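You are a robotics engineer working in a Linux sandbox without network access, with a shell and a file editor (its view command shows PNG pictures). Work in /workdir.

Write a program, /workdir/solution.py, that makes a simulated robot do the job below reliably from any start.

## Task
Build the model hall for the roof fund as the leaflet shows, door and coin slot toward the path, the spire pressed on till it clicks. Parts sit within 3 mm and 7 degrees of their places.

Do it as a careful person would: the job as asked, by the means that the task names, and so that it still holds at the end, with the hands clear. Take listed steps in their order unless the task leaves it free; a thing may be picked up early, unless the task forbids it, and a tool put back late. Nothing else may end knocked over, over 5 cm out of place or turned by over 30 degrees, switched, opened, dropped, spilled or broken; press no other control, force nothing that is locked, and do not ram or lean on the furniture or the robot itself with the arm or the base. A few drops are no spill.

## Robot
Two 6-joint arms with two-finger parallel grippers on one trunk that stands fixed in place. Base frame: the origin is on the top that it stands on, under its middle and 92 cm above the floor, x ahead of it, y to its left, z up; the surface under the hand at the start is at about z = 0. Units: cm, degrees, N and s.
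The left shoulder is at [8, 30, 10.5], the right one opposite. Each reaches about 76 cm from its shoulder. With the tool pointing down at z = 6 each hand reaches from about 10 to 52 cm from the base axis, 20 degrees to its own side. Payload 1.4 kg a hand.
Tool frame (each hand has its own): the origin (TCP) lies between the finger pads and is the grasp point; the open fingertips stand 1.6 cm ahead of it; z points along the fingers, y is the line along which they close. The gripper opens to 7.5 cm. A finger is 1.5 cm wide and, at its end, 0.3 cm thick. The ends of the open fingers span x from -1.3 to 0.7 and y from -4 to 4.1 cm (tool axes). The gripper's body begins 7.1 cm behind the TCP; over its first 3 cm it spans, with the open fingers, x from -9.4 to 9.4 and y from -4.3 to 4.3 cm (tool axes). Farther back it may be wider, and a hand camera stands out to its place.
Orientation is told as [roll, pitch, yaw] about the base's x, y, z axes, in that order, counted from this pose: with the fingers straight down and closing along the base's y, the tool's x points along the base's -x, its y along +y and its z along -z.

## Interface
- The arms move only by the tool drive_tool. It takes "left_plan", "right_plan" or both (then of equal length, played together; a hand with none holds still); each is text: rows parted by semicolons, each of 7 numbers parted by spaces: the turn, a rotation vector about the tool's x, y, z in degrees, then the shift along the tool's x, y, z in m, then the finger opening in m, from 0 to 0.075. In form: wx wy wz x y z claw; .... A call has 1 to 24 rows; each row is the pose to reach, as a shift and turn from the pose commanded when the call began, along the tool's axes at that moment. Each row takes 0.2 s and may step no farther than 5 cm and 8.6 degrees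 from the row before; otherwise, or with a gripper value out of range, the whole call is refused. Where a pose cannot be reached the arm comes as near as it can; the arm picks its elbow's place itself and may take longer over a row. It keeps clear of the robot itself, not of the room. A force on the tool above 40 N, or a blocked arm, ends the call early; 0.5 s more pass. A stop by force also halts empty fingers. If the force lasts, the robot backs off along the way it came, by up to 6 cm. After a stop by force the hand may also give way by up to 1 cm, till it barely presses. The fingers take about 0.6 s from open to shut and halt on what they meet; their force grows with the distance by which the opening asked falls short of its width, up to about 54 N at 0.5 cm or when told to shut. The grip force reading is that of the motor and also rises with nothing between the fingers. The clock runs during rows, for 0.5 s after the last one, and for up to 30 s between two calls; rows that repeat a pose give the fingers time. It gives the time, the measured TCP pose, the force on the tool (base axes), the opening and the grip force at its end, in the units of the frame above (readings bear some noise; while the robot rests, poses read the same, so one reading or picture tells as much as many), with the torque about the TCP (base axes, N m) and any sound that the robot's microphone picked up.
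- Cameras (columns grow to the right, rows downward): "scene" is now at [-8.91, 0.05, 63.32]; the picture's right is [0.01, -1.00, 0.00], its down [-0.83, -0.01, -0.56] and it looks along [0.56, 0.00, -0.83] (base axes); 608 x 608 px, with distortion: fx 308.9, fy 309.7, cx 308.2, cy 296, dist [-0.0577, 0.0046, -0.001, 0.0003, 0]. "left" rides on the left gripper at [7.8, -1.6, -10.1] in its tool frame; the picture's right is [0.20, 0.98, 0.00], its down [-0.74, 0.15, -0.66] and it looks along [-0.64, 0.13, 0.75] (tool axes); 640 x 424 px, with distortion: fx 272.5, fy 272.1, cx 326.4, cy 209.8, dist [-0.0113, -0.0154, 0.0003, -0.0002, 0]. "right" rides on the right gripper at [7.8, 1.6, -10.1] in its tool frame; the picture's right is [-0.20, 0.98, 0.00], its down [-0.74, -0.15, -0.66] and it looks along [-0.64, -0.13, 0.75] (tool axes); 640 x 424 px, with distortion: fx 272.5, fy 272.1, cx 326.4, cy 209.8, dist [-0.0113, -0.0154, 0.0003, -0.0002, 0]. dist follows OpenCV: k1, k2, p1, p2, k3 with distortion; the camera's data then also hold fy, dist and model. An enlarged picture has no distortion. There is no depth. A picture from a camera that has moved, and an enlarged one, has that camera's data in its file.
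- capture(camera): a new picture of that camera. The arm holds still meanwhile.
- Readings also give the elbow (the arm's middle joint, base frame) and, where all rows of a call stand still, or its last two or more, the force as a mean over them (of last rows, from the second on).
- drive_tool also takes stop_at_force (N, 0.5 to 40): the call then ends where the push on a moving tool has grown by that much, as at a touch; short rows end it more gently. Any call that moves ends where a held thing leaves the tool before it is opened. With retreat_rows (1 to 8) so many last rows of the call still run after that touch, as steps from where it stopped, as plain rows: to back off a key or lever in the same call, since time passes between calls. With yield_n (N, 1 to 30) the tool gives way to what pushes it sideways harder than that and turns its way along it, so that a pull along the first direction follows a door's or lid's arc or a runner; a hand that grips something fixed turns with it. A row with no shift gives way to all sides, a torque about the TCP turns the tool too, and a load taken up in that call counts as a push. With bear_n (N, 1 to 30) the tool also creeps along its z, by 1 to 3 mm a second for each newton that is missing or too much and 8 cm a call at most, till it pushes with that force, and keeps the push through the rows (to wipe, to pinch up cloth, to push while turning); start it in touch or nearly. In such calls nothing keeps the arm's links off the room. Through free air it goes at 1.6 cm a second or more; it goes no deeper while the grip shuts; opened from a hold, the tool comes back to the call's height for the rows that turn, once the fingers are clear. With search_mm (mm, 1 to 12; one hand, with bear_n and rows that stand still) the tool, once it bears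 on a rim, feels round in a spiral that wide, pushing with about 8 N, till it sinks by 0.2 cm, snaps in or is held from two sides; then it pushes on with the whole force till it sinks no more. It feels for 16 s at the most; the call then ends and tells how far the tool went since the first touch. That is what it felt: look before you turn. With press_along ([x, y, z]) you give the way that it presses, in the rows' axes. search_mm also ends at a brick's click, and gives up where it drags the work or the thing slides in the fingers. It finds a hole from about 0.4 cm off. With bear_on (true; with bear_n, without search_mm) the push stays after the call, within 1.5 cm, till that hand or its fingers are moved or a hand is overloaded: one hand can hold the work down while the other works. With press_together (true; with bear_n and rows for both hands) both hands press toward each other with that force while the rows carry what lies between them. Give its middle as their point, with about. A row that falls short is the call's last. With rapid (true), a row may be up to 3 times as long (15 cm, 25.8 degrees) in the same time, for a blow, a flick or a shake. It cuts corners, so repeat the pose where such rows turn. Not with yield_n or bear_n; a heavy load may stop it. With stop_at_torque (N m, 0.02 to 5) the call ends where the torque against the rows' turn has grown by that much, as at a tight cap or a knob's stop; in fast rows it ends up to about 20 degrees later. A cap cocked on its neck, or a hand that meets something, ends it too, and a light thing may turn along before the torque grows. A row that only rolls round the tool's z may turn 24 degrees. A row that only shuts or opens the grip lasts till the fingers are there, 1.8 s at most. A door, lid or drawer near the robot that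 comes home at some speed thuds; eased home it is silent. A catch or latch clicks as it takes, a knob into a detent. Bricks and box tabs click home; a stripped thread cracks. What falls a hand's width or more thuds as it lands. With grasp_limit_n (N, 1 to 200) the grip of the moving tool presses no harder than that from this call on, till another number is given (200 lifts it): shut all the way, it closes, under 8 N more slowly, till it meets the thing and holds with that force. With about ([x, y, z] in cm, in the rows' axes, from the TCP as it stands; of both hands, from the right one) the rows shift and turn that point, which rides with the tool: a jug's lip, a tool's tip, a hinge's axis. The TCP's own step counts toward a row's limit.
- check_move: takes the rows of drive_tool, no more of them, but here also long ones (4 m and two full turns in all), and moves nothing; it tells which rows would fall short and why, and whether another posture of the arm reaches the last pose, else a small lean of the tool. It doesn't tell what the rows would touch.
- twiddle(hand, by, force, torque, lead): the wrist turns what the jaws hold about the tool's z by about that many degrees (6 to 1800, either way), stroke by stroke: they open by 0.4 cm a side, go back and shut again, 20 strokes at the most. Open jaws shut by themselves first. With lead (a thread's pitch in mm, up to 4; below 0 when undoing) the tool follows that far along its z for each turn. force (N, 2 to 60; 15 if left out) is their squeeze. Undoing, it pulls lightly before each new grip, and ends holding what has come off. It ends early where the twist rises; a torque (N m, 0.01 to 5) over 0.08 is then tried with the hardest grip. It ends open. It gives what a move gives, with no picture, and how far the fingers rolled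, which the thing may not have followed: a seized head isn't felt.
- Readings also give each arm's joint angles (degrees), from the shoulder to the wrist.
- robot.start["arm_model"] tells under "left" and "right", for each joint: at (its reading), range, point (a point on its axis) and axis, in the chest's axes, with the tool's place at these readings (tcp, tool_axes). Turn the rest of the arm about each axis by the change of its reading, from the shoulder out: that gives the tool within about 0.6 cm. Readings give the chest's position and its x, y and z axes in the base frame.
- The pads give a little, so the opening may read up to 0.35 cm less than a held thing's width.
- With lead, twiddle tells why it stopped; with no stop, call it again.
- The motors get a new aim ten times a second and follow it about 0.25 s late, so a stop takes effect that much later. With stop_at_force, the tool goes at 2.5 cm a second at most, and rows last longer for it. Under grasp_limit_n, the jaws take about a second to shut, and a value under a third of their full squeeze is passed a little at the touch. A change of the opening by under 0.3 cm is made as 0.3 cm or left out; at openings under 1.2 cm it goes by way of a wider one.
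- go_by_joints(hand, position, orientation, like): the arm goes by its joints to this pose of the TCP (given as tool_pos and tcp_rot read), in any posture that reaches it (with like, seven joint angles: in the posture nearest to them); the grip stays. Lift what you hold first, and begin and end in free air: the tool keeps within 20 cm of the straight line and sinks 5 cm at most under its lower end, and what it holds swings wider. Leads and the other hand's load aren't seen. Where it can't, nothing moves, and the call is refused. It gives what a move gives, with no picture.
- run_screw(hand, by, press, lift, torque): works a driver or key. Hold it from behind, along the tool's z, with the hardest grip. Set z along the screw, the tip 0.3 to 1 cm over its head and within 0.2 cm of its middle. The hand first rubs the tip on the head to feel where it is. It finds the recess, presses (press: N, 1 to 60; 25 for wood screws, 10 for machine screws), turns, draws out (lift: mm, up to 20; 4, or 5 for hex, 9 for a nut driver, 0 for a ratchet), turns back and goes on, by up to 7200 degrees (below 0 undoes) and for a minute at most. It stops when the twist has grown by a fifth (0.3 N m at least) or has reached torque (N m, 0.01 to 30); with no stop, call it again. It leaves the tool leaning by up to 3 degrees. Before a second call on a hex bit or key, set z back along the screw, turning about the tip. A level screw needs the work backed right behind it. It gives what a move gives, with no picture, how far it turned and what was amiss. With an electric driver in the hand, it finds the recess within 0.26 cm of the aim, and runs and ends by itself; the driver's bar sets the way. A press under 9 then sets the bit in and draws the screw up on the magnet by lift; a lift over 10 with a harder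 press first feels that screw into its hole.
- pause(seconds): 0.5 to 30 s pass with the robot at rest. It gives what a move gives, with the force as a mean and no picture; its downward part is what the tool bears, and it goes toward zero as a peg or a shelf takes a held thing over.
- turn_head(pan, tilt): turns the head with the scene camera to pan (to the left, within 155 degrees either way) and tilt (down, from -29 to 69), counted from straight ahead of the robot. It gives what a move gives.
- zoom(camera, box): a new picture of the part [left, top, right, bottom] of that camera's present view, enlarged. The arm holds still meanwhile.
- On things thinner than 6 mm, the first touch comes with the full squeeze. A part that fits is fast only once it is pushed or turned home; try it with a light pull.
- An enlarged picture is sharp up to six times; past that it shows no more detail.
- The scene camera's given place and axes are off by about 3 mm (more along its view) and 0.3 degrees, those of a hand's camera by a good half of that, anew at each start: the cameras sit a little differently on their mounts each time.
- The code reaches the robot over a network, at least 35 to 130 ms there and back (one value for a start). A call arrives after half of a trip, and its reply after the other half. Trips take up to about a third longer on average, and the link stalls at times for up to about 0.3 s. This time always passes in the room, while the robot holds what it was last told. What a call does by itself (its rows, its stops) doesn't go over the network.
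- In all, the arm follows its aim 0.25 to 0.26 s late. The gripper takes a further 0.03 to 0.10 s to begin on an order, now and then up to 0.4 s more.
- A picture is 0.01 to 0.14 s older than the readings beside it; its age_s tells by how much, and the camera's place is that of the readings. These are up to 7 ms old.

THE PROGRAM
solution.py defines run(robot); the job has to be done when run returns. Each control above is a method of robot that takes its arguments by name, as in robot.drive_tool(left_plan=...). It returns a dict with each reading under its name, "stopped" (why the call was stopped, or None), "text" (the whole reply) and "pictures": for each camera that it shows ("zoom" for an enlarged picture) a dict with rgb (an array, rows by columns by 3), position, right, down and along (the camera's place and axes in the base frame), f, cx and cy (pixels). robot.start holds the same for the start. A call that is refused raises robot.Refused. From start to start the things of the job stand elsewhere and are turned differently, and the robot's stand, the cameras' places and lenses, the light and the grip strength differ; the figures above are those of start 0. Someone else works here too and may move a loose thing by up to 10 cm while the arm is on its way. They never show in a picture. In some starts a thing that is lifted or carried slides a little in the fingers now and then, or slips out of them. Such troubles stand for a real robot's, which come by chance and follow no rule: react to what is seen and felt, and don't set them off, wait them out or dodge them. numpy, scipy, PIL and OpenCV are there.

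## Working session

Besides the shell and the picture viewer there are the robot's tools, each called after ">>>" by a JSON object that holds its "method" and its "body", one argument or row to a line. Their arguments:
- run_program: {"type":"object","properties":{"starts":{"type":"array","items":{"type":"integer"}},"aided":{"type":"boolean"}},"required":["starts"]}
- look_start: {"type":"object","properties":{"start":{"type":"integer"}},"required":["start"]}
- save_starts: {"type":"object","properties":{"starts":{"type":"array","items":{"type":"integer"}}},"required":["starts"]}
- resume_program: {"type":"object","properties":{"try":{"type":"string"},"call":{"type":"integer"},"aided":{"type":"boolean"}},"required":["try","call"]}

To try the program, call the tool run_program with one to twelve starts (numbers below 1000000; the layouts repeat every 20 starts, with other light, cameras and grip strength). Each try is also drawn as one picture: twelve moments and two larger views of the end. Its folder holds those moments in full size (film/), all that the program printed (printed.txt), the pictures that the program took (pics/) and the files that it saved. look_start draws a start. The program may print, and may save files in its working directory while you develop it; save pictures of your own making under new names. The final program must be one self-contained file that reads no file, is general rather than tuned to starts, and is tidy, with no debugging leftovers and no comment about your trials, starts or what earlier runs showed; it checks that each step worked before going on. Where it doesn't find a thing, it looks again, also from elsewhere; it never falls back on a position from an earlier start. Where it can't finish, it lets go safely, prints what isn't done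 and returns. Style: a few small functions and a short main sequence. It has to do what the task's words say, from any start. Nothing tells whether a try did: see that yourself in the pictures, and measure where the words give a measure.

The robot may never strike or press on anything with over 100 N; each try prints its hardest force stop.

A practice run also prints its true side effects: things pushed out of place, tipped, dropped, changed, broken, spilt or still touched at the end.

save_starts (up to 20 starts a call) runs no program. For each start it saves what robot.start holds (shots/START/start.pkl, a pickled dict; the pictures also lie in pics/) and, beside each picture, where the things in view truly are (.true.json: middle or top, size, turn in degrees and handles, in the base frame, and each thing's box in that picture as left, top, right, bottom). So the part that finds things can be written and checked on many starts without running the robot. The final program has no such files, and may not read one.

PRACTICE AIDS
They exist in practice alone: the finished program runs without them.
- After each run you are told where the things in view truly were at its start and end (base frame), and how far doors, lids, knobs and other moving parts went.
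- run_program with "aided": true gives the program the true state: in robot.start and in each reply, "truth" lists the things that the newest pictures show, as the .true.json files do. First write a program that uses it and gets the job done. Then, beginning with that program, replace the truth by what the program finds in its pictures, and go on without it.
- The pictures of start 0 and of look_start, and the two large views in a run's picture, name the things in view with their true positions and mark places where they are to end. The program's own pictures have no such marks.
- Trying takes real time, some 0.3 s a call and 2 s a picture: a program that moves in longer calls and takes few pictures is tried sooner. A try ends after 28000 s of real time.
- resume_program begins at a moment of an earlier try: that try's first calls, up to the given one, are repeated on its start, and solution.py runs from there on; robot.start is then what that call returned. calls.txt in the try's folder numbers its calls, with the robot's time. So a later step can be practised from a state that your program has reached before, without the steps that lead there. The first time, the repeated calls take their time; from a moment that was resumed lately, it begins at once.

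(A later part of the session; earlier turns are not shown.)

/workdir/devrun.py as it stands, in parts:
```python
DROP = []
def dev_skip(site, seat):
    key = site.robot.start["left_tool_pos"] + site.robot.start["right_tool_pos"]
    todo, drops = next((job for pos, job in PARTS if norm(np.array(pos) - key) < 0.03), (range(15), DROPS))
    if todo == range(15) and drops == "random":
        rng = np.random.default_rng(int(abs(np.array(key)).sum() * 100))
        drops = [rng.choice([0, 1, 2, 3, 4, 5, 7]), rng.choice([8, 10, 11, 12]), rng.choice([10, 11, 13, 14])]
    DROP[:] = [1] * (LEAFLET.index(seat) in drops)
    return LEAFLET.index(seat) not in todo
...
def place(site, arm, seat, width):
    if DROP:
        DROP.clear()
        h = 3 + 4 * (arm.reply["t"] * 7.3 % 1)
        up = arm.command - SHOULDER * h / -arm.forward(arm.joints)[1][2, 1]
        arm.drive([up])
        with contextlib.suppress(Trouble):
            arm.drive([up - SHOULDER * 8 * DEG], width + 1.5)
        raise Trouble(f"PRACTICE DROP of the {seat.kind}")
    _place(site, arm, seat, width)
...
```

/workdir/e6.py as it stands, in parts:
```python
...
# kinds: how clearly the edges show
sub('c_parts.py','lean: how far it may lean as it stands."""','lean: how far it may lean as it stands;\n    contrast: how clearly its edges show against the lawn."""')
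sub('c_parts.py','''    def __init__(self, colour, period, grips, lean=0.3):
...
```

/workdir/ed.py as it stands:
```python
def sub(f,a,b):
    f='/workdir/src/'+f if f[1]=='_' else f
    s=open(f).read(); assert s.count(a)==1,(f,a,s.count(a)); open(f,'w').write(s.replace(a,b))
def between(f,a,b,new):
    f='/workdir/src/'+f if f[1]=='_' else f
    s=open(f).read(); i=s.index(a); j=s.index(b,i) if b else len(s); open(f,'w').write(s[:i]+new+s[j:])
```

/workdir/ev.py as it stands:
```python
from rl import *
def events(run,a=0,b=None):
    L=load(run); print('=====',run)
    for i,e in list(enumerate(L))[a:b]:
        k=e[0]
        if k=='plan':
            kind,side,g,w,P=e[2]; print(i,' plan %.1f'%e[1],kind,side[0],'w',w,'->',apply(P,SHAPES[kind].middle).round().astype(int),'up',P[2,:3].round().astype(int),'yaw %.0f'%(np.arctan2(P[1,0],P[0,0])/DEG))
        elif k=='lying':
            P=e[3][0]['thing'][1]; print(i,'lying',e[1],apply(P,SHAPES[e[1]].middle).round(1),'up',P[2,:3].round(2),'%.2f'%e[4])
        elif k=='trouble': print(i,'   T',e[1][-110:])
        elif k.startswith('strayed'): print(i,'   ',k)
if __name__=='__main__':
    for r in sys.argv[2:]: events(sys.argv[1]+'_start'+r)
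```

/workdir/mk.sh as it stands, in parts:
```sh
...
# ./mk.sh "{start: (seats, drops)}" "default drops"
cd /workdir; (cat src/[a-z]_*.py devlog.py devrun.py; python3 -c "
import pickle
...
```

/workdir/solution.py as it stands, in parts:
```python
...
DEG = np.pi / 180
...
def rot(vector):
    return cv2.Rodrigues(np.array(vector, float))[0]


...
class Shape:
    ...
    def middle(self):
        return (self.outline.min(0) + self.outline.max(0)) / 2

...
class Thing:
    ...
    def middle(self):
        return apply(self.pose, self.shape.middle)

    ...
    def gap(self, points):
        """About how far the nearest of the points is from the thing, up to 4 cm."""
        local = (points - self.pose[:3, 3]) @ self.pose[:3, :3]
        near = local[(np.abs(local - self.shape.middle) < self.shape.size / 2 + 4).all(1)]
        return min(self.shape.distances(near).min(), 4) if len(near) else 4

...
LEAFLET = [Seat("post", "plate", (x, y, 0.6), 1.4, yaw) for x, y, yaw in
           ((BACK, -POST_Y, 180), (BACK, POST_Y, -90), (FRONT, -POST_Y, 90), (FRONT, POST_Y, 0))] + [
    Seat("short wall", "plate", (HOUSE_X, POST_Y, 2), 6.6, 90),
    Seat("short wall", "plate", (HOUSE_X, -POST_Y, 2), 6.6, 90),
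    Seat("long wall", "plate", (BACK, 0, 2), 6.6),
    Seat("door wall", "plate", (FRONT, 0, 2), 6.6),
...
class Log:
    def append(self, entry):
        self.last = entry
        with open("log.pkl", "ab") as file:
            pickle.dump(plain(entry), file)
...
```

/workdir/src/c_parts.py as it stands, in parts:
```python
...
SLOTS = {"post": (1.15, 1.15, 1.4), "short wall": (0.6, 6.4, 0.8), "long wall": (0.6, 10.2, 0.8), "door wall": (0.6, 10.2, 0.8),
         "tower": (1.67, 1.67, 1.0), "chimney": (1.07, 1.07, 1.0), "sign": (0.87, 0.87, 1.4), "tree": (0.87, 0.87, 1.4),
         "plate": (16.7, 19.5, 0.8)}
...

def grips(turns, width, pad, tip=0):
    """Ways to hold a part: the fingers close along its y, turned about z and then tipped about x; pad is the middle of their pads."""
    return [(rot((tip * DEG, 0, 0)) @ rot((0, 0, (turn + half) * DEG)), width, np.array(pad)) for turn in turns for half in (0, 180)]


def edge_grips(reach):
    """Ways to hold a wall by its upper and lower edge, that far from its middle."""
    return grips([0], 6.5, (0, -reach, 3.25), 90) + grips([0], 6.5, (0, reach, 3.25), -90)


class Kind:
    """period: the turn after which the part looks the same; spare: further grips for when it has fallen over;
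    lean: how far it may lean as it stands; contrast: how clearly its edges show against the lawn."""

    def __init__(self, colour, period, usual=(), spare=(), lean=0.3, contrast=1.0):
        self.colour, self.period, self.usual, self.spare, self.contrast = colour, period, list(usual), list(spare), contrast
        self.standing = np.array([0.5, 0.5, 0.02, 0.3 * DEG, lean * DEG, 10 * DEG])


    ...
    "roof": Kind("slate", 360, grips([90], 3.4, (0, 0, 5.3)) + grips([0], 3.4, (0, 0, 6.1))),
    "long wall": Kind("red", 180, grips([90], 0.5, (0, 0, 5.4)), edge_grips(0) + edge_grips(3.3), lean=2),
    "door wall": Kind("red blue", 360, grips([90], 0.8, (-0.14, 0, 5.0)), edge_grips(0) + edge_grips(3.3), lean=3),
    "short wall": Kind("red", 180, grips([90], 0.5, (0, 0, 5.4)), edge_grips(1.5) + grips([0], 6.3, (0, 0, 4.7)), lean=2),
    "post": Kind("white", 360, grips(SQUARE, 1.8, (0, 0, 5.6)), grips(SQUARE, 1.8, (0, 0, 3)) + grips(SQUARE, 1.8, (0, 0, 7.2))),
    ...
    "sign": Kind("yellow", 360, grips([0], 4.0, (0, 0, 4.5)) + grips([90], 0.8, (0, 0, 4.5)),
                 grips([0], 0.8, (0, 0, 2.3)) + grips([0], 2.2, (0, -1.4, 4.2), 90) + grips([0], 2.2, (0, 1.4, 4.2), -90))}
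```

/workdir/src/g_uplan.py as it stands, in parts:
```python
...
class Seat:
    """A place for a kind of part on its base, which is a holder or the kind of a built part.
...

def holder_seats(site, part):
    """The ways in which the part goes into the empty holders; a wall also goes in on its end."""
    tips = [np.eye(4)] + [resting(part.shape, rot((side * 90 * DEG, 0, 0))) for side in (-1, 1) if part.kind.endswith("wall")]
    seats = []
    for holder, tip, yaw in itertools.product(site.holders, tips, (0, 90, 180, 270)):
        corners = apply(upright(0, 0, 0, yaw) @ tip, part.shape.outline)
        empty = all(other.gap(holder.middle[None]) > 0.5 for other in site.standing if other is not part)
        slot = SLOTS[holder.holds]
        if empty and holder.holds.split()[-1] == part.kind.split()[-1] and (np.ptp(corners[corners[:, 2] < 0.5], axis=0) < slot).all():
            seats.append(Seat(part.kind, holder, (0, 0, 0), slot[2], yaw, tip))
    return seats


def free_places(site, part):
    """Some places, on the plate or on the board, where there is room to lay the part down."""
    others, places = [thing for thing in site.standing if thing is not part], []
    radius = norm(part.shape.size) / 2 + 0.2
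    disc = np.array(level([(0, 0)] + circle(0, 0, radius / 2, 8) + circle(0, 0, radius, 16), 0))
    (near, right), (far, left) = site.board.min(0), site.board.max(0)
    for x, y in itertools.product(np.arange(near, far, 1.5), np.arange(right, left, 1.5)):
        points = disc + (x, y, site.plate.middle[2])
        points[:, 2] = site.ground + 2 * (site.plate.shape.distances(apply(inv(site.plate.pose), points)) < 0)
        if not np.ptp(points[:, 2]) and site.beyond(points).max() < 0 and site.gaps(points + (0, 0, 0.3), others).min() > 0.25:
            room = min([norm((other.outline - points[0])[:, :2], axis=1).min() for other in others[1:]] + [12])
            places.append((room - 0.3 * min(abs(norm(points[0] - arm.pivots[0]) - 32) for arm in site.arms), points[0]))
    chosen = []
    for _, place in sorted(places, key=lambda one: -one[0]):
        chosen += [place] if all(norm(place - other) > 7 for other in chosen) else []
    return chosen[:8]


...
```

```bash
cd /workdir; export OMP_NUM_THREADS=1 OPENBLAS_NUM_THREADS=1; cat > e1.py <<'EOF'
from ed import *
between('c_parts.py','def grips(','class Kind:','''def grips(turns, width, pad):
    """Ways to hold a part: the fingers close along its y, turned about z; pad is the middle of their pads."""
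    return [(rot((0, 0, (turn + half) * DEG)), width, np.array(pad)) for turn in turns for half in (0, 180)]


''')
sub('c_parts.py','(0, 0, 5.4)), edge_grips(0) + edge_grips(3.3), lean=2','(0, 0, 5.4)), lean=2')
sub('c_parts.py','(-0.14, 0, 5.0)), edge_grips(0) + edge_grips(3.3), lean=3','(-0.14, 0, 5.0)), lean=3')
sub('c_parts.py','edge_grips(1.5) + grips([0], 6.3','grips([0], 6.3')
sub('c_parts.py',''',
                 grips([0], 0.8, (0, 0, 2.3)) + grips([0], 2.2, (0, -1.4, 4.2), 90) + grips([0], 2.2, (0, 1.4, 4.2), -90))}''',''', grips([0], 0.8, (0, 0, 2.3)))}''')
between('g_uplan.py','def holder_seats(','def free_places(','''def holder_seats(site, part):
    """The ways in which the part goes into the empty holders that are made for its like."""
    empty = [holder for holder in site.holders if SLOTS[holder.holds] == SLOTS.get(part.kind)
             and all(other.gap(holder.middle[None]) > 0.5 for other in site.standing if other is not part)]
    return [Seat(part.kind, holder, (0, 0, 0), SLOTS[part.kind][2], yaw)
            for holder in empty for yaw in range(0, 360, 180 if part.kind.endswith("wall") else 90)]


''')
s=open('devrun.py').read()
s=s.replace('''    DROP[:] =''','''    if LEAFLET.index(seat) == 9 and 9 not in todo and (10 in todo or 11 in todo):
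        roof = next(p for p in site.loose if p.kind == "roof"); site.loose.remove(roof); site.built.append(roof)
    DROP[:] =''').replace("h = 3 + 4 *","h = 4 + 3 *")
open('devrun.py','w').write(s)
EOF
python3 e1.py; ./mk.sh "{0:([0,1,2,3],[0]),1:([0,1,2,3],[1]),4:([0,1,2,3],[0]),9:([0,1,2,3],[0]),2:([0,1,2,3],[2]),6:([13,14],[13,14]),11:([13,14],[13,14]),7:([8,13],[8,13]),3:([1,3,4,5],[]),5:([10,11],[10,11]),8:([11,12],[11,12]),10:([10,11,12],[10,12])}"; python3 - <<'EOF'
s=open('/workdir/solution.py').read()
s=s.replace("([1, 3, 4, 5], [])","([0, 1, 2, 3, 4, 5], [4])")
open('/workdir/solution.py','w').write(s); print(s[-1100:])
EOF
timeout 300 python3 t17.py "[23,6]"
```

```text
ind == "post": raise
        print("FAILED", trouble)
        clear_hands(site)
_run = run
def run(robot):
    try:
        _run(robot)
    except Exception:
        print(traceback.format_exc()[-300:])
        LOG.append(("trouble", traceback.format_exc()))
PARTS = [([39.87, 29.32, 11.59, 39.83, -29.37, 12.34], ([0, 1, 2, 3], [0])), ([39.81, 29.29, 11.3, 39.89, -29.37, 12.12], ([0, 1, 2, 3], [1])), ([39.85, 29.36, 12.14, 39.81, -29.41, 12.16], ([0, 1, 2, 3], [0])), ([39.8, 29.29, 11.3, 39.84, -29.39, 12.07], ([0, 1, 2, 3], [0])), ([39.71, 29.29, 11.21, 39.85, -29.37, 12.1], ([0, 1, 2, 3], [2])), ([39.84, 29.3, 11.82, 39.64, -29.38, 12.56], ([13, 14], [13, 14])), ([39.87, 29.34, 11.26, 39.89, -29.27, 12.14], ([13, 14], [13, 14])), ([39.78, 29.32, 11.28, 39.78, -29.3, 12.19], ([8, 13], [8, 13])), ([39.78, 29.33, 11.25, 39.9, -29.28, 12.11], ([0, 1, 2, 3, 4, 5], [4])), ([39.77, 29.34, 11.3, 39.81, -29.35, 12.14], ([10, 11], [10, 11])), ([39.81, 29.29, 10.66, 39.84, -29.27, 12.66], ([11, 12], [11, 12])), ([39.85, 29.34, 11.03, 39.9, -29.41, 12.62], ([10, 11, 12], [10, 12]))]
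DROPS = []

23 post [15. -4.  1.] [-0.99  0.12  0.01]
   post       20.6 l w1.8 lean 16->16 yaw 11->-19 to d0.0 [ 33. -11.   3.] 21s [142]
   post       6.9 r w1.8 lean -31->59 yaw 161->-0 to d1.4 [28. 16.  7.] 1s [148]
6 sign [ 19. -17.   2.] [-0.9  -0.   -0.43]
   sign       20.8 r w4.0 lean 31->6 yaw -33->87 to d0.0 [48. -8.  2.] 37s [218]
   sign       7.9 r w4.0 lean -36->54 yaw -93->-0 to d1.5 [24. -1.  5.] 1s [220]
```

>>> {"method": "run_program", "body": {
  "starts": [0,1,2,3,4,5,6,7,8,9,10,11]
}}

```text
start 0: the program ran to its end; ended at 1166 s after 1969 calls; force stops 0; side effects: none; picture: runs/020_start0/film.png
truly, at the start (base frame, cm): corner post middle [23.8, -9.8, 6.0], turned -90.0 degrees; corner post middle [23.8, -15.3, 6.0], turned -90.0 degrees; corner post middle [29.3, -9.8, 6.0], turned -90.0 degrees; corner post middle [29.3, -15.3, 6.0], turned -90.0 degrees; door wall middle [23.8, 25.2, 5.3], turned -90.0 degrees; long window wall middle [29.8, 25.2, 5.3], turned -90.0 degrees; short window wall middle [35.8, 21.2, 5.3], turned -90.0 degrees; short window wall middle [35.8, 30.7, 5.3], turned -90.0 degrees; model roof middle [44.3, -15.3, 5.2], turned -90.0 degrees; bell tower middle [45.8, 31.2, 4.4], turned -90.0 degrees; chimney middle [45.8, 19.2, 3.8], turned -90.0 degrees; door step middle [45.8, 11.2, 2.8], turned -90.0 degrees; lawn sign middle [23.8, -21.8, 4.7], turned -90.0 degrees; model tree middle [30.3, -21.8, 5.6], turned -90.0 degrees; spire middle [45.8, 25.2, 4.0], turned -90.0 degrees; dinner bun middle [49.0, -34.5, 2.2]
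truly, at the end (base frame, cm): corner post middle [35.4, -0.3, 6.6], turned 90.0 degrees; corner post middle [28.2, 10.7, 6.6], turned -90.0 degrees; corner post middle [35.4, 10.7, 6.6], turned -180.0 degrees; corner post middle [28.2, -0.3, 6.6], turned 0.0 degrees; door wall middle [23.8, 25.2, 5.3], turned -90.0 degrees; long window wall middle [29.8, 25.2, 5.3], turned -90.0 degrees; short window wall middle [35.8, 21.2, 5.3], turned -90.0 degrees; short window wall middle [35.8, 30.7, 5.3], turned -90.0 degrees; model roof middle [44.3, -15.3, 5.2], turned -90.0 degrees; bell tower middle [45.8, 31.2, 4.4], turned -90.0 degrees; chimney middle [45.8, 19.2, 3.8], turned -90.0 degrees; door step middle [45.8, 11.2, 2.8], turned -90.0 degrees; lawn sign middle [23.8, -21.8, 4.7], turned -90.0 degrees; model tree middle [30.3, -21.8, 5.6], turned -90.0 degrees; spire middle [45.8, 25.2, 4.0], turned -90.0 degrees; measuring cup middle [33.9, 48.0, 3.0], turned 110.0 degrees
Trying anew: PRACTICE DROP of the post
Trying anew: a pose is out of reach
Trying anew: the hand camera does not show what it should
Trying anew: the post is not where it was
Trying anew: a pose is out of reach
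Trying anew: the post is not where it was
The hall is built.

start 1: the program ran to its end; ended at 348 s after 207 calls; force stops 0; side effects: none; picture: runs/020_start1/film.png
truly, at the start (base frame, cm): corner post middle [23.8, -19.8, 6.0], turned -90.0 degrees; corner post middle [23.8, -25.3, 6.0], turned -90.0 degrees; corner post middle [29.3, -19.8, 6.0], turned -90.0 degrees; corner post middle [29.3, -25.3, 6.0], turned -90.0 degrees; door wall middle [23.8, 15.2, 5.3], turned -90.0 degrees; long window wall middle [29.8, 15.2, 5.3], turned -90.0 degrees; short window wall middle [35.8, 11.2, 5.3], turned -90.0 degrees; short window wall middle [35.8, 20.7, 5.3], turned -90.0 degrees; model roof middle [44.3, -25.3, 5.2], turned -90.0 degrees; bell tower middle [45.8, 21.2, 4.4], turned -90.0 degrees; chimney middle [45.8, 9.2, 3.8], turned -90.0 degrees; door step middle [45.8, 1.2, 2.8], turned -90.0 degrees; lawn sign middle [23.8, -31.8, 4.7], turned -90.0 degrees; model tree middle [30.3, -31.8, 5.6], turned -90.0 degrees; spire middle [45.8, 15.2, 4.0], turned -90.0 degrees; measuring cup middle [33.9, 38.0, 3.0], turned 110.0 degrees
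truly, at the end (base frame, cm): corner post middle [35.4, 0.7, 6.6], turned 180.0 degrees; corner post middle [28.1, -30.2, 3.5], turned 12.0 degrees; corner post middle [28.2, -10.3, 6.6], turned 0.0 degrees; corner post middle [35.4, -10.3, 6.6], turned 90.0 degrees; door wall middle [23.8, 15.2, 5.3], turned -90.0 degrees; long window wall middle [29.8, 15.2, 5.3], turned -90.0 degrees; short window wall middle [35.8, 11.2, 5.3], turned -90.0 degrees; short window wall middle [35.8, 20.7, 5.3], turned -90.0 degrees; model roof middle [44.3, -25.3, 5.2], turned -90.0 degrees; bell tower middle [45.8, 21.2, 4.4], turned -90.0 degrees; chimney middle [45.8, 9.2, 3.8], turned -90.0 degrees; door step middle [45.8, 1.2, 2.8], turned -90.0 degrees; lawn sign middle [23.8, -31.8, 4.7], turned -86.0 degrees; model tree middle [30.3, -31.8, 5.6], turned -90.0 degrees; spire middle [45.8, 15.2, 4.0], turned -90.0 degrees; measuring cup middle [33.9, 38.0, 3.0], turned 110.0 degrees
Trying anew: PRACTICE DROP of the post
Trying anew: no way was found to bring the post to its place
Trying anew: no way was found to bring the post to its place
Trying anew: no way was found to bring the post to its place
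Trying anew: no way was found to bring the post to its place
Trying anew: no way was found to bring the post to its place
Trying anew: no way was found to bring the post to its place
Given up: the post could not be built in. Not built in: post, short wall, short wall, long wall, door wall, step, roof, chimney, tower, spire, sign, tree.

start 2: the program ran to its end; ended at 575 s after 370 calls; force stops 0; side effects: none; picture: runs/020_start2/film.png
truly, at the start (base frame, cm): corner post middle [23.8, -9.8, 6.0], turned -90.0 degrees; corner post middle [23.8, -15.3, 6.0], turned -90.0 degrees; corner post middle [29.3, -9.8, 6.0], turned -90.0 degrees; corner post middle [29.3, -15.3, 6.0], turned -90.0 degrees; door wall middle [23.8, 25.2, 5.3], turned -90.0 degrees; long window wall middle [29.8, 25.2, 5.3], turned -90.0 degrees; short window wall middle [35.8, 21.2, 5.3], turned -90.0 degrees; short window wall middle [35.8, 30.7, 5.3], turned -90.0 degrees; model roof middle [44.3, -15.3, 5.2], turned -90.0 degrees; bell tower middle [45.8, 31.2, 4.4], turned -90.0 degrees; chimney middle [45.8, 19.2, 3.8], turned -90.0 degrees; door step middle [45.8, 11.2, 2.8], turned -90.0 degrees; lawn sign middle [23.8, -21.8, 4.7], turned -90.0 degrees; model tree middle [30.3, -21.8, 5.6], turned -90.0 degrees; spire middle [45.8, 25.2, 4.0], turned -90.0 degrees; dinner bun middle [49.0, -34.5, 2.2]
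truly, at the end (base frame, cm): corner post middle [35.4, 10.7, 6.6], turned 180.0 degrees; corner post middle [35.4, -0.3, 6.6], turned 90.0 degrees; corner post middle [27.2, -13.8, 4.1], turned 180.0 degrees; corner post middle [28.2, -0.3, 6.6], turned 0.0 degrees; door wall middle [23.8, 25.2, 5.3], turned -90.0 degrees; long window wall middle [29.8, 25.2, 5.3], turned -90.0 degrees; short window wall middle [35.8, 21.2, 5.3], turned -90.0 degrees; short window wall middle [35.8, 30.7, 5.3], turned -90.0 degrees; model roof middle [44.3, -15.3, 5.2], turned -90.0 degrees; bell tower middle [45.8, 31.2, 4.4], turned -90.0 degrees; chimney middle [45.8, 19.2, 3.8], turned -90.0 degrees; door step middle [45.8, 11.2, 2.8], turned -90.0 degrees; lawn sign middle [23.8, -21.8, 4.7], turned -90.0 degrees; model tree middle [30.3, -21.8, 5.6], turned -90.0 degrees; spire middle [45.8, 25.2, 4.0], turned -90.0 degrees; measuring cup middle [33.9, 48.0, 3.0], turned 110.0 degrees
Trying anew: PRACTICE DROP of the post
Trying anew: no way was found to bring the post to its place
Trying anew: no way was found to bring the post to its place
Trying anew: no way was found to bring the post to its place
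Trying anew: no way was found to bring the post to its place
Trying anew: no way was found to bring the post to its place
Trying anew: no way was found to bring the post to its place
Given up: the post could not be built in. Not built in: post, short wall, short wall, long wall, door wall, step, roof, chimney, tower, spire, sign, tree.

start 3: the program ran to its end; ended at 651 s after 352 calls; force stops 0; side effects: none; picture: runs/020_start3/film.png
truly, at the start (base frame, cm): corner post middle [23.8, -19.8, 6.0], turned -90.0 degrees; corner post middle [23.8, -25.3, 6.0], turned -90.0 degrees; corner post middle [29.3, -19.8, 6.0], turned -90.0 degrees; corner post middle [29.3, -25.3, 6.0], turned -90.0 degrees; door wall middle [23.8, 15.2, 5.3], turned -90.0 degrees; long window wall middle [29.8, 15.2, 5.3], turned -90.0 degrees; short window wall middle [35.8, 11.2, 5.3], turned -90.0 degrees; short window wall middle [35.8, 20.7, 5.3], turned -90.0 degrees; model roof middle [44.3, -25.3, 5.2], turned -90.0 degrees; bell tower middle [45.8, 21.2, 4.4], turned -90.0 degrees; chimney middle [45.8, 9.2, 3.8], turned -90.0 degrees; door step middle [45.8, 1.2, 2.8], turned -90.0 degrees; lawn sign middle [23.8, -31.8, 4.7], turned -90.0 degrees; model tree middle [30.3, -31.8, 5.6], turned -90.0 degrees; spire middle [45.8, 15.2, 4.0], turned -90.0 degrees; measuring cup middle [33.9, 38.0, 3.0], turned 110.0 degrees
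truly, at the end (base frame, cm): corner post middle [35.4, 0.7, 6.6], turned -180.0 degrees; corner post middle [35.4, -10.3, 6.6], turned 90.0 degrees; corner post middle [28.2, -10.3, 6.6], turned 0.0 degrees; corner post middle [28.1, 0.7, 6.6], turned -90.0 degrees; door wall middle [23.8, 15.2, 5.3], turned -90.0 degrees; long window wall middle [29.4, 15.2, 5.2], turned -90.0 degrees; short window wall middle [31.8, 0.6, 7.3], turned 0.0 degrees; short window wall middle [33.3, 21.4, 3.2], turned -90.0 degrees; model roof middle [44.3, -25.3, 5.2], turned -90.0 degrees; bell tower middle [45.8, 21.2, 4.4], turned -90.0 degrees; chimney middle [45.8, 9.2, 3.8], turned -90.0 degrees; door step middle [45.8, 1.2, 2.8], turned -90.0 degrees; lawn sign middle [23.8, -31.8, 4.7], turned -90.0 degrees; model tree middle [30.3, -31.8, 5.6], turned -90.0 degrees; spire middle [45.8, 15.2, 4.0], turned -90.0 degrees; measuring cup middle [33.9, 38.0, 3.0], turned 110.0 degrees
Trying anew: PRACTICE DROP of the short wall
Trying anew: no way was found to bring the short wall to its place
Trying anew: no way was found to bring the short wall to its place
Trying anew: no way was found to bring the short wall to its place
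Trying anew: no way was found to bring the short wall to its place
Trying anew: no way was found to bring the short wall to its place
Trying anew: no way was found to bring the short wall to its place
FAILED the short wall could not be built in
The hall is built.

start 4: the program ran to its end; ended at 1278 s after 868 calls; force stops 0; side effects: none; picture: runs/020_start4/film.png
truly, at the start (base frame, cm): corner post middle [23.8, -4.8, 6.0], turned -90.0 degrees; corner post middle [23.8, -10.3, 6.0], turned -90.0 degrees; corner post middle [29.3, -4.8, 6.0], turned -90.0 degrees; corner post middle [29.3, -10.3, 6.0], turned -90.0 degrees; door wall middle [23.8, 30.2, 5.3], turned -90.0 degrees; long window wall middle [29.8, 30.2, 5.3], turned -90.0 degrees; short window wall middle [35.8, 26.2, 5.3], turned -90.0 degrees; short window wall middle [35.8, 35.7, 5.3], turned -90.0 degrees; model roof middle [44.3, -10.3, 5.2], turned -90.0 degrees; bell tower middle [45.8, 36.2, 4.4], turned -90.0 degrees; chimney middle [45.8, 24.2, 3.8], turned -90.0 degrees; door step middle [45.8, 16.2, 2.8], turned -90.0 degrees; lawn sign middle [23.8, -16.8, 4.7], turned -90.0 degrees; model tree middle [30.3, -16.8, 5.6], turned -90.0 degrees; spire middle [45.8, 30.2, 4.0], turned -90.0 degrees; dinner bun middle [49.0, -29.5, 2.2]
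truly, at the end (base frame, cm): corner post middle [35.4, 4.6, 6.6], turned 90.0 degrees; corner post middle [28.2, 15.6, 8.0], turned 0.0 degrees; corner post middle [35.4, 15.6, 6.6], turned 179.0 degrees; corner post middle [28.1, 4.6, 6.6], turned 0.0 degrees; door wall middle [23.3, 30.2, 5.2], turned -90.0 degrees; long window wall middle [29.8, 30.2, 5.3], turned -90.0 degrees; short window wall middle [35.8, 26.2, 5.3], turned -90.0 degrees; short window wall middle [35.8, 35.7, 5.3], turned -90.0 degrees; model roof middle [48.0, -5.3, 5.2], turned -95.0 degrees; bell tower middle [45.8, 36.2, 4.4], turned -90.0 degrees; chimney middle [45.8, 24.2, 3.8], turned -90.0 degrees; door step middle [45.8, 16.2, 2.8], turned -90.0 degrees; lawn sign middle [23.8, -16.8, 4.7], turned -90.0 degrees; model tree middle [30.3, -16.8, 5.6], turned -90.0 degrees; spire middle [45.8, 30.2, 4.0], turned -90.0 degrees; measuring cup middle [33.9, 53.0, 3.0], turned 110.0 degrees
Trying anew: PRACTICE DROP of the post
Trying anew: the post sticks on its way in
Trying anew: a pose is out of reach
The hall is built.

start 5: the program ran to its end; ended at 290 s after 133 calls; force stops 0; side effects: none; picture: runs/020_start5/film.png
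truly, at the start (base frame, cm): corner post middle [23.8, -19.8, 6.0], turned -90.0 degrees; corner post middle [23.8, -25.3, 6.0], turned -90.0 degrees; corner post middle [29.3, -19.8, 6.0], turned -90.0 degrees; corner post middle [29.3, -25.3, 6.0], turned -90.0 degrees; door wall middle [23.8, 15.2, 5.3], turned -90.0 degrees; long window wall middle [29.8, 15.2, 5.3], turned -90.0 degrees; short window wall middle [35.8, 11.2, 5.3], turned -90.0 degrees; short window wall middle [35.8, 20.7, 5.3], turned -90.0 degrees; model roof middle [44.3, -25.3, 5.2], turned -90.0 degrees; bell tower middle [45.8, 21.2, 4.4], turned -90.0 degrees; chimney middle [45.8, 9.2, 3.8], turned -90.0 degrees; door step middle [45.8, 1.2, 2.8], turned -90.0 degrees; lawn sign middle [23.8, -31.8, 4.7], turned -90.0 degrees; model tree middle [30.3, -31.8, 5.6], turned -90.0 degrees; spire middle [45.8, 15.2, 4.0], turned -90.0 degrees; measuring cup middle [33.9, 38.0, 3.0], turned 110.0 degrees
truly, at the end (base frame, cm): corner post middle [23.8, -19.8, 6.0], turned -90.0 degrees; corner post middle [23.8, -25.3, 6.0], turned -90.0 degrees; corner post middle [29.3, -19.8, 6.0], turned -90.0 degrees; corner post middle [29.3, -25.3, 6.0], turned -90.0 degrees; door wall middle [23.8, 15.2, 5.3], turned -90.0 degrees; long window wall middle [29.8, 15.2, 5.3], turned -90.0 degrees; short window wall middle [35.8, 11.2, 5.3], turned -90.0 degrees; short window wall middle [35.8, 20.7, 5.3], turned -90.0 degrees; model roof middle [44.3, -25.3, 5.2], turned -90.0 degrees; bell tower middle [45.8, 21.2, 4.4], turned -90.0 degrees; chimney middle [43.3, 9.0, 2.8], turned -32.0 degrees; door step middle [45.8, 1.2, 2.8], turned -90.0 degrees; lawn sign middle [23.8, -31.8, 4.7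], turned -90.0 degrees; model tree middle [30.3, -31.8, 5.6], turned -90.0 degrees; spire middle [45.8, 15.2, 4.0], turned -90.0 degrees; measuring cup middle [33.9, 38.0, 3.0], turned 110.0 degrees
Trying anew: PRACTICE DROP of the chimney
Trying anew: no way was found to bring the chimney to its place
Trying anew: no way was found to bring the chimney to its place
Trying anew: no way was found to bring the chimney to its place
Trying anew: no way was found to bring the chimney to its place
Trying anew: no way was found to bring the chimney to its place
FAILED the chimney could not be built in
Trying anew: no way was found to bring the tower to its place
Trying anew: no way was found to bring the tower to its place
Trying anew: no way was found to bring the tower to its place
Trying anew: no way was found to bring the tower to its place
Trying anew: no way was found to bring the tower to its place
Trying anew: no way was found to bring the tower to its place
FAILED the tower could not be built in
Not seen in its place: roof

start 6: the program ran to its end; ended at 382 s after 266 calls; force stops 0; side effects: none; picture: runs/020_start6/film.png
truly, at the start (base frame, cm): corner post middle [23.8, -9.8, 6.0], turned -90.0 degrees; corner post middle [23.8, -15.3, 6.0], turned -90.0 degrees; corner post middle [29.3, -9.8, 6.0], turned -90.0 degrees; corner post middle [29.3, -15.3, 6.0], turned -90.0 degrees; door wall middle [23.8, 25.2, 5.3], turned -90.0 degrees; long window wall middle [29.8, 25.2, 5.3], turned -90.0 degrees; short window wall middle [35.8, 21.2, 5.3], turned -90.0 degrees; short window wall middle [35.8, 30.7, 5.3], turned -90.0 degrees; model roof middle [44.3, -15.3, 5.2], turned -90.0 degrees; bell tower middle [45.8,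 31.2, 4.4], turned -90.0 degrees; chimney middle [45.8, 19.2, 3.8], turned -90.0 degrees; door step middle [45.8, 11.2, 2.8], turned -90.0 degrees; lawn sign middle [23.8, -21.8, 4.7], turned -90.0 degrees; model tree middle [30.3, -21.8, 5.6], turned -90.0 degrees; spire middle [45.8, 25.2, 4.0], turned -90.0 degrees; dinner bun middle [49.0, -34.5, 2.2]
truly, at the end (base frame, cm): corner post middle [23.8, -9.8, 6.0], turned -90.0 degrees; corner post middle [23.8, -15.3, 6.0], turned -90.0 degrees; corner post middle [29.3, -9.8, 6.0], turned -90.0 degrees; corner post middle [29.3, -15.3, 6.0], turned -90.0 degrees; door wall middle [23.8, 25.2, 5.3], turned -90.0 degrees; long window wall middle [29.8, 25.2, 5.3], turned -90.0 degrees; short window wall middle [35.8, 21.2, 5.3], turned -90.0 degrees; short window wall middle [35.8, 30.7, 5.3], turned -90.0 degrees; model roof middle [44.3, -15.3, 5.2], turned -90.0 degrees; bell tower middle [45.8, 31.2, 4.4], turned -90.0 degrees; chimney middle [45.8, 19.2, 3.8], turned -90.0 degrees; door step middle [45.8, 11.2, 2.8], turned -90.0 degrees; lawn sign middle [13.5, -28.8, 0.4], turned -42.0 degrees; model tree middle [23.7, 11.8, 6.1], turned 4.0 degrees; spire middle [45.8, 25.2, 4.0], turned -90.0 degrees; measuring cup middle [33.9, 48.0, 3.0], turned 110.0 degrees
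Trying anew: PRACTICE DROP of the sign
Trying anew: no way was found to bring the sign to its place
Trying anew: no way was found to bring the sign to its place
Trying anew: no way was found to bring the sign to its place
Trying anew: no way was found to bring the sign to its place
Trying anew: no way was found to bring the sign to its place
FAILED the sign could not be built in
Trying anew: PRACTICE DROP of the tree
The hall is built.

start 7: the program ran to its end; ended at 490 s after 229 calls; force stops 0; side effects: none; picture: runs/020_start7/film.png
truly, at the start (base frame, cm): corner post middle [23.8, -9.8, 6.0], turned -90.0 degrees; corner post middle [23.8, -15.3, 6.0], turned -90.0 degrees; corner post middle [29.3, -9.8, 6.0], turned -90.0 degrees; corner post middle [29.3, -15.3, 6.0], turned -90.0 degrees; door wall middle [23.8, 25.2, 5.3], turned -90.0 degrees; long window wall middle [29.8, 25.2, 5.3], turned -90.0 degrees; short window wall middle [35.8, 21.2, 5.3], turned -90.0 degrees; short window wall middle [35.8, 30.7, 5.3], turned -90.0 degrees; model roof middle [44.3, -15.3, 5.2], turned -90.0 degrees; bell tower middle [45.8, 31.2, 4.4], turned -90.0 degrees; chimney middle [45.8, 19.2, 3.8], turned -90.0 degrees; door step middle [45.8, 11.2, 2.8], turned -90.0 degrees; lawn sign middle [23.8, -21.8, 4.7], turned -90.0 degrees; model tree middle [30.3, -21.8, 5.6], turned -90.0 degrees; spire middle [45.8, 25.2, 4.0], turned -90.0 degrees; dinner bun middle [49.0, -34.5, 2.2]
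truly, at the end (base frame, cm): corner post middle [23.8, -9.8, 6.0], turned -90.0 degrees; corner post middle [23.8, -15.3, 6.0], turned -90.0 degrees; corner post middle [29.3, -9.8, 6.0], turned -90.0 degrees; corner post middle [29.3, -15.3, 6.0], turned -90.0 degrees; door wall middle [23.8, 25.2, 5.3], turned -90.0 degrees; long window wall middle [29.8, 25.2, 5.3], turned -90.0 degrees; short window wall middle [35.8, 21.2, 5.3], turned -90.0 degrees; short window wall middle [35.8, 30.7, 5.3], turned -90.0 degrees; model roof middle [44.3, -15.3, 5.2], turned -90.0 degrees; bell tower middle [45.8, 31.2, 4.4], turned -90.0 degrees; chimney middle [45.8, 19.2, 3.8], turned -90.0 degrees; door step middle [26.3, 5.2, 4.3], turned -90.0 degrees; lawn sign middle [42.3, -2.4, 2.4], turned -149.0 degrees; model tree middle [30.3, -21.8, 5.6], turned -90.0 degrees; spire middle [45.8, 25.2, 4.0], turned -90.0 degrees; measuring cup middle [33.9, 48.0, 3.0], turned 110.0 degrees
Trying anew: PRACTICE DROP of the step
Trying anew: PRACTICE DROP of the sign
Trying anew: no way was found to bring the sign to its place
Trying anew: no way was found to bring the sign to its place
Trying anew: no way was found to bring the sign to its place
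Trying anew: no way was found to bring the sign to its place
Trying anew: no way was found to bring the sign to its place
FAILED the sign could not be built in
Not seen in its place: step

start 8: the program ran to its end; ended at 112 s after 73 calls; force stops 0; side effects: none; picture: runs/020_start8/film.png
truly, at the start (base frame, cm): corner post middle [23.8, -9.8, 6.0], turned -90.0 degrees; corner post middle [23.8, -15.3, 6.0], turned -90.0 degrees; corner post middle [29.3, -9.8, 6.0], turned -90.0 degrees; corner post middle [29.3, -15.3, 6.0], turned -90.0 degrees; door wall middle [23.8, 25.2, 5.3], turned -90.0 degrees; long window wall middle [29.8, 25.2, 5.3], turned -90.0 degrees; short window wall middle [35.8, 21.2, 5.3], turned -90.0 degrees; short window wall middle [35.8, 30.7, 5.3], turned -90.0 degrees; model roof middle [44.3, -15.3, 5.2], turned -90.0 degrees; bell tower middle [45.8, 31.2, 4.4], turned -90.0 degrees; chimney middle [45.8, 19.2, 3.8], turned -90.0 degrees; door step middle [45.8, 11.2, 2.8], turned -90.0 degrees; lawn sign middle [23.8, -21.8, 4.7], turned -90.0 degrees; model tree middle [30.3, -21.8, 5.6], turned -90.0 degrees; spire middle [45.8, 25.2, 4.0], turned -90.0 degrees; dinner bun middle [49.0, -34.5, 2.2]
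truly, at the end (base frame, cm): corner post middle [23.8, -9.8, 6.0], turned -90.0 degrees; corner post middle [23.8, -15.3, 6.0], turned -90.0 degrees; corner post middle [29.3, -9.8, 6.0], turned -90.0 degrees; corner post middle [29.3, -15.3, 6.0], turned -90.0 degrees; door wall middle [23.8, 25.2, 5.3], turned -90.0 degrees; long window wall middle [29.8, 25.2, 5.3], turned -90.0 degrees; short window wall middle [35.8, 21.2, 5.3], turned -90.0 degrees; short window wall middle [35.8, 30.7, 5.3], turned -90.0 degrees; model roof middle [44.3, -15.3, 5.2], turned -90.0 degrees; bell tower middle [45.8, 31.2, 4.4], turned -90.0 degrees; chimney middle [45.8, 19.2, 3.8], turned -90.0 degrees; door step middle [45.8, 11.2, 2.8], turned -90.0 degrees; lawn sign middle [23.8, -21.8, 4.7], turned -90.0 degrees; model tree middle [30.3, -21.8, 5.6], turned -90.0 degrees; spire middle [45.8, 25.2, 4.0], turned -90.0 degrees; measuring cup middle [33.9, 48.0, 3.0], turned 110.0 degrees
Trying anew: no way was found to bring the tower to its place
Trying anew: no way was found to bring the tower to its place
Trying anew: no way was found to bring the tower to its place
Trying anew: no way was found to bring the tower to its place
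Trying anew: no way was found to bring the tower to its place
Trying anew: no way was found to bring the tower to its place
FAILED the tower could not be built in
  pose = self.nominal(site)
  File "solution.py", line 1370, in nominal
    base = self.base if self.in_holder else next(thing for thing in site.built if thing.kind == self.base)
                                            ~~~~^^^^^^^^^^^^^^^^^^^^^^^^^^^^^^^^^^^^^^^^^^^^^^^^^^^^^^^^^^
StopIteration

start 9: the program ran to its end; ended at 895 s after 620 calls; force stops 0; side effects: none; picture: runs/020_start9/film.png
truly, at the start (base frame, cm): corner post middle [18.8, -4.8, 6.0], turned -90.0 degrees; corner post middle [18.8, -10.3, 6.0], turned -90.0 degrees; corner post middle [24.3, -4.8, 6.0], turned -90.0 degrees; corner post middle [24.3, -10.3, 6.0], turned -90.0 degrees; door wall middle [18.8, 30.2, 5.3], turned -90.0 degrees; long window wall middle [24.8, 30.2, 5.3], turned -90.0 degrees; short window wall middle [30.8, 26.2, 5.3], turned -90.0 degrees; short window wall middle [30.8, 35.7, 5.3], turned -90.0 degrees; model roof middle [39.3, -10.3, 5.2], turned -90.0 degrees; bell tower middle [40.8, 36.2, 4.4], turned -90.0 degrees; chimney middle [40.8, 24.2, 3.8], turned -90.0 degrees; door step middle [40.8, 16.2, 2.8], turned -90.0 degrees; lawn sign middle [18.8, -16.8, 4.7], turned -90.0 degrees; model tree middle [25.3, -16.8, 5.6], turned -90.0 degrees; spire middle [40.8, 30.2, 4.0], turned -90.0 degrees; dinner bun middle [44.0, -29.5, 2.2]
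truly, at the end (base frame, cm): corner post middle [23.2, 15.7, 6.6], turned -90.0 degrees; corner post middle [30.4, 15.7, 6.6], turned 180.0 degrees; corner post middle [30.4, 4.7, 6.6], turned 90.0 degrees; corner post middle [23.2, 4.7, 6.6], turned 0.0 degrees; door wall middle [18.3, 30.2, 5.2], turned -90.0 degrees; long window wall middle [24.8, 30.2, 5.3], turned -90.0 degrees; short window wall middle [30.8, 26.2, 5.3], turned -90.0 degrees; short window wall middle [30.8, 35.7, 5.3], turned -90.0 degrees; model roof middle [39.3, -10.3, 5.2], turned -90.0 degrees; bell tower middle [40.8, 36.2, 4.4], turned -90.0 degrees; chimney middle [40.8, 24.2, 3.8], turned -90.0 degrees; door step middle [40.8, 16.2, 2.8], turned -90.0 degrees; lawn sign middle [18.8, -16.8, 4.7], turned -90.0 degrees; model tree middle [25.3, -16.8, 5.6], turned -90.0 degrees; spire middle [40.8, 30.2, 4.0], turned -90.0 degrees; measuring cup middle [28.9, 53.0, 3.0], turned 110.0 degrees
Trying anew: PRACTICE DROP of the post
The hall is built.

start 10: the program ran to its end; ended at 130 s after 94 calls; force stops 0; side effects: none; picture: runs/020_start10/film.png
truly, at the start (base frame, cm): corner post middle [23.8, -9.8, 6.0], turned -90.0 degrees; corner post middle [23.8, -15.3, 6.0], turned -90.0 degrees; corner post middle [29.3, -9.8, 6.0], turned -90.0 degrees; corner post middle [29.3, -15.3, 6.0], turned -90.0 degrees; door wall middle [23.8, 25.2, 5.3], turned -90.0 degrees; long window wall middle [29.8, 25.2, 5.3], turned -90.0 degrees; short window wall middle [35.8, 21.2, 5.3], turned -90.0 degrees; short window wall middle [35.8, 30.7, 5.3], turned -90.0 degrees; model roof middle [44.3, -15.3, 5.2], turned -90.0 degrees; bell tower middle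 [45.8, 31.2, 4.4], turned -90.0 degrees; chimney middle [45.8, 19.2, 3.8], turned -90.0 degrees; door step middle [45.8, 11.2, 2.8], turned -90.0 degrees; lawn sign middle [23.8, -21.8, 4.7], turned -90.0 degrees; model tree middle [30.3, -21.8, 5.6], turned -90.0 degrees; spire middle [45.8, 25.2, 4.0], turned -90.0 degrees; dinner bun middle [49.0, -34.5, 2.2]
truly, at the end (base frame, cm): corner post middle [23.8, -9.8, 6.0], turned -90.0 degrees; corner post middle [23.8, -15.3, 6.0], turned -90.0 degrees; corner post middle [29.3, -9.8, 6.0], turned -90.0 degrees; corner post middle [29.3, -15.3, 6.0], turned -90.0 degrees; door wall middle [23.8, 25.2, 5.3], turned -90.0 degrees; long window wall middle [29.8, 25.2, 5.3], turned -90.0 degrees; short window wall middle [35.8, 21.2, 5.3], turned -90.0 degrees; short window wall middle [35.8, 30.7, 5.3], turned -90.0 degrees; model roof middle [44.3, -15.3, 5.2], turned -90.0 degrees; bell tower middle [45.8, 31.2, 4.4], turned -90.0 degrees; chimney middle [45.8, 19.2, 3.8], turned -90.0 degrees; door step middle [45.8, 11.2, 2.8], turned -90.0 degrees; lawn sign middle [23.8, -21.8, 4.7], turned -90.0 degrees; model tree middle [30.3, -21.8, 5.6], turned -90.0 degrees; spire middle [45.8, 25.2, 4.0], turned -90.0 degrees; measuring cup middle [33.9, 48.0, 3.0], turned 110.0 degrees
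Trying anew: no way was found to bring the chimney to its place
Trying anew: no way was found to bring the chimney to its place
Trying anew: no way was found to bring the chimney to its place
Trying anew: no way was found to bring the chimney to its place
Trying anew: no way was found to bring the chimney to its place
Trying anew: no way was found to bring the chimney to its place
FAILED the chimney could not be built in
Trying anew: no way was found to bring the tower to its place
Trying anew: no way was found to bring the tower to its place
Trying anew: no way was found to bring the tower to its place
Trying anew: no way was found to bring the tower to its place
Trying anew: no way was found to bring the tower to its place
Trying anew: no way was found to bring the tower to its place
FAILED the tower could not be built in
  pose = self.nominal(site)
  File "solution.py", line 1370, in nominal
    base = self.base if self.in_holder else next(thing for thing in site.built if thing.kind == self.base)
                                            ~~~~^^^^^^^^^^^^^^^^^^^^^^^^^^^^^^^^^^^^^^^^^^^^^^^^^^^^^^^^^^
StopIteration

start 11: the program ran to its end; ended at 673 s after 737 calls; force stops 0; side effects: none; picture: runs/020_start11/film.png
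truly, at the start (base frame, cm): corner post middle [18.8, 0.2, 6.0], turned -90.0 degrees; corner post middle [18.8, -5.3, 6.0], turned -90.0 degrees; corner post middle [24.3, 0.2, 6.0], turned -90.0 degrees; corner post middle [24.3, -5.3, 6.0], turned -90.0 degrees; door wall middle [18.8, 35.2, 5.3], turned -90.0 degrees; long window wall middle [24.8, 35.2, 5.3], turned -90.0 degrees; short window wall middle [30.8, 31.2, 5.3], turned -90.0 degrees; short window wall middle [30.8, 40.7, 5.3], turned -90.0 degrees; model roof middle [39.3, -5.3, 5.2], turned -90.0 degrees; bell tower middle [40.8, 41.2, 4.4], turned -90.0 degrees; chimney middle [40.8, 29.2, 3.8], turned -90.0 degrees; door step middle [40.8, 21.2, 2.8], turned -90.0 degrees; lawn sign middle [18.8, -11.8, 4.7], turned -90.0 degrees; model tree middle [25.3, -11.8, 5.6], turned -90.0 degrees; spire middle [40.8, 35.2, 4.0], turned -90.0 degrees; dinner bun middle [44.1, -34.1, 2.4]
truly, at the end (base frame, cm): corner post middle [18.8, 0.2, 6.0], turned -90.0 degrees; corner post middle [18.8, -5.3, 6.0], turned -90.0 degrees; corner post middle [24.3, 0.2, 6.0], turned -90.0 degrees; corner post middle [24.3, -5.3, 6.0], turned -91.0 degrees; door wall middle [18.8, 35.2, 5.3], turned -90.0 degrees; long window wall middle [24.8, 35.2, 5.3], turned -90.0 degrees; short window wall middle [30.8, 31.2, 5.3], turned -90.0 degrees; short window wall middle [30.8, 40.7, 5.3], turned -90.0 degrees; model roof middle [39.3, -5.3, 5.2], turned -90.0 degrees; bell tower middle [40.8, 41.2, 4.4], turned -90.0 degrees; chimney middle [40.8, 29.2, 3.8], turned -90.0 degrees; door step middle [40.8, 21.2, 2.8], turned -90.0 degrees; lawn sign middle [7.9, -17.4, 0.4], turned -113.0 degrees; model tree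 middle [18.7, 21.9, 6.1], turned -23.0 degrees; spire middle [40.8, 35.2, 4.0], turned -90.0 degrees; measuring cup middle [28.9, 58.0, 3.0], turned 110.0 degrees
Trying anew: PRACTICE DROP of the sign
Trying anew: no way was found to bring the sign to its place
Trying anew: no way was found to bring the sign to its place
Trying anew: no way was found to bring the sign to its place
Trying anew: no way was found to bring the sign to its place
Trying anew: no way was found to bring the sign to its place
FAILED the sign could not be built in
Trying anew: PRACTICE DROP of the tree
Trying anew: the tree is not seen in the fingers
The hall is built.
```

```bash
cd /workdir; export OMP_NUM_THREADS=1 OPENBLAS_NUM_THREADS=1; python3 ev.py 020 0 4 9 7 | awk '!s[substr($0,index($0,$2))]++'
```

```text
===== 020_start0
57  plan 12.8 post r w 1.8 -> [36  0  6] up [0 0 1] yaw 90
77    T held: PRACTICE DROP of the post
79    T PRACTICE DROP of the post
86 lying post [ 11.5 -18.8   1.4] up [0.94 0.24 0.25] 0.65
88  plan 12.8 post r w 1.8 -> [36  0  6] up [0 0 1] yaw -90
150  plan 3.3 post l w 1.8 -> [36  0  6] up [0 0 1] yaw 180
220  plan 2.8 post l w 1.8 -> [36 11  6] up [0 0 1] yaw -90
313  plan 2.8 post r w 1.8 -> [29  0  6] up [0 0 1] yaw 90
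391  plan 31.0 post l w 1.8 -> [45  1  3] up [1 0 0] yaw 22
408    T a pose is out of reach
416 lying post [ 12.9 -19.    1. ] up [ 0.97 -0.25 -0.05] 0.70
418  plan 43.0 post r w 1.8 -> [ 32 -10   3] up [1 0 0] yaw 22
428     strayed sign
445    T the hand camera does not show what it should
453 lying post [ 11.4 -19.    0.8] up [ 0.97  0.25 -0.01] 0.70
455  plan 31.0 post r w 1.8 -> [45  1  3] up [1 0 0] yaw 22
468    T the post is not where it was
475 lying post [ 11.5 -19.    0.8] up [0.97 0.25 0.01] 0.70
477  plan 32.0 post l w 1.8 -> [45  1  3] up [1 0 0] yaw 22
510 lying post [ 11.5 -19.2   0.8] up [ 0.23 -0.97 -0.01] 0.73
512  plan 29.8 post r w 1.8 -> [45  1  3] up [ 0 -1  0] yaw -11
532 lying post [ 11.5 -19.1   0.8] up [ 0.23 -0.97 -0.01] 0.72
534  plan 30.3 post l w 1.8 -> [45  1  3] up [ 0 -1  0] yaw -11
594  plan 16.8 post l w 1.8 -> [29 11  6] up [0 0 1] yaw -90
698  plan 2.8 post l w 1.8 -> [29 11  6] up [0 0 1] yaw -0
===== 020_start4
57  plan 13.0 post r w 1.8 -> [35  5  6] up [0 0 1] yaw 90
86 lying post [17.  -9.4  0.8] up [ 1.    0.01 -0.01] 0.87
88  plan 13.0 post r w 1.8 -> [35  5  6] up [0 0 1] yaw -90
167  plan 3.3 post l w 1.8 -> [35  5  6] up [0 0 1] yaw 180
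266  plan 2.8 post l w 1.8 -> [35 16  6] up [0 0 1] yaw -90
383  plan 2.7 post l w 1.8 -> [28  5  6] up [0 0 1] yaw 90
468  plan 54.0 post r w 1.8 -> [ 36 -10   3] up [1 0 0] yaw 23
523  plan 40.9 post l w 1.8 -> [45  6  3] up [1 0 0] yaw 23
528     strayed roof
607    T held: the post sticks on its way in
757  plan 19.9 post l w 1.8 -> [ 24 -10   6] up [0 0 1] yaw 90
804 lying door wall [22.7 29.9  6. ] up [ 0.12 -0.02  0.99] 0.83
805 lying post [43.5  7.7  2.7] up [-0.   -1.   -0.01] 0.79
807  plan 30.9 post r w 1.8 -> [ 38 -16   3] up [ 0 -1  0] yaw 16
864  plan 16.3 post r w 1.8 -> [28 16  6] up [0 0 1] yaw -90
943     strayed post
953  plan 2.8 post l w 1.8 -> [28 16  6] up [0 0 1] yaw -0
===== 020_start9
57  plan 2.6 post l w 1.8 -> [30  5  7] up [0 0 1] yaw -180
94 lying post [23.8 -2.3  3.5] up [1.  0.1 0. ] 0.87
96  plan 3.5 post l w 1.8 -> [30  5  7] up [0 0 1] yaw -180
176  plan 2.5 post l w 1.8 -> [30 16  7] up [0 0 1] yaw -90
253  plan 2.3 post r w 1.8 -> [23  5  7] up [0 0 1] yaw 90
318  plan 45.9 post l w 1.8 -> [40  6  3] up [1 0 0] yaw -140
380  plan 31.4 post r w 1.8 -> [30 -9  3] up [1 0 0] yaw -140
445  plan 18.4 post r w 1.8 -> [24 -5  7] up [0 0 1] yaw -180
568  plan 2.6 post l w 1.8 -> [23 16  7] up [0 0 1] yaw 0
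603     strayed door wall
698 lying door wall [17.6 29.8  6.8] up [ 0.11 -0.03  0.99] 0.75
===== 020_start7
70  plan 2.5 step l w 4.4 -> [26  5  4] up [0 0 1] yaw 0
90    T held: PRACTICE DROP of the step
92    T PRACTICE DROP of the step
100  plan 3.0 step l w 4.4 -> [26  5  4] up [0 0 1] yaw 0
169  plan 3.1 sign r w 0.8 -> [23 -1  5] up [0 0 1] yaw 0
190    T held: PRACTICE DROP of the sign
192    T PRACTICE DROP of the sign
200 lying sign [ 13.  -16.6   0.3] up [-1.   -0.02  0.01] 0.81
202  plan 34.5 sign r w 0.8 -> [42 -2  2] up [-1  0  0] yaw -127
267    T no way was found to bring the sign to its place
270 lying sign [41.8 -2.3  2.3] up [-1.   -0.01  0.01] 0.80
```

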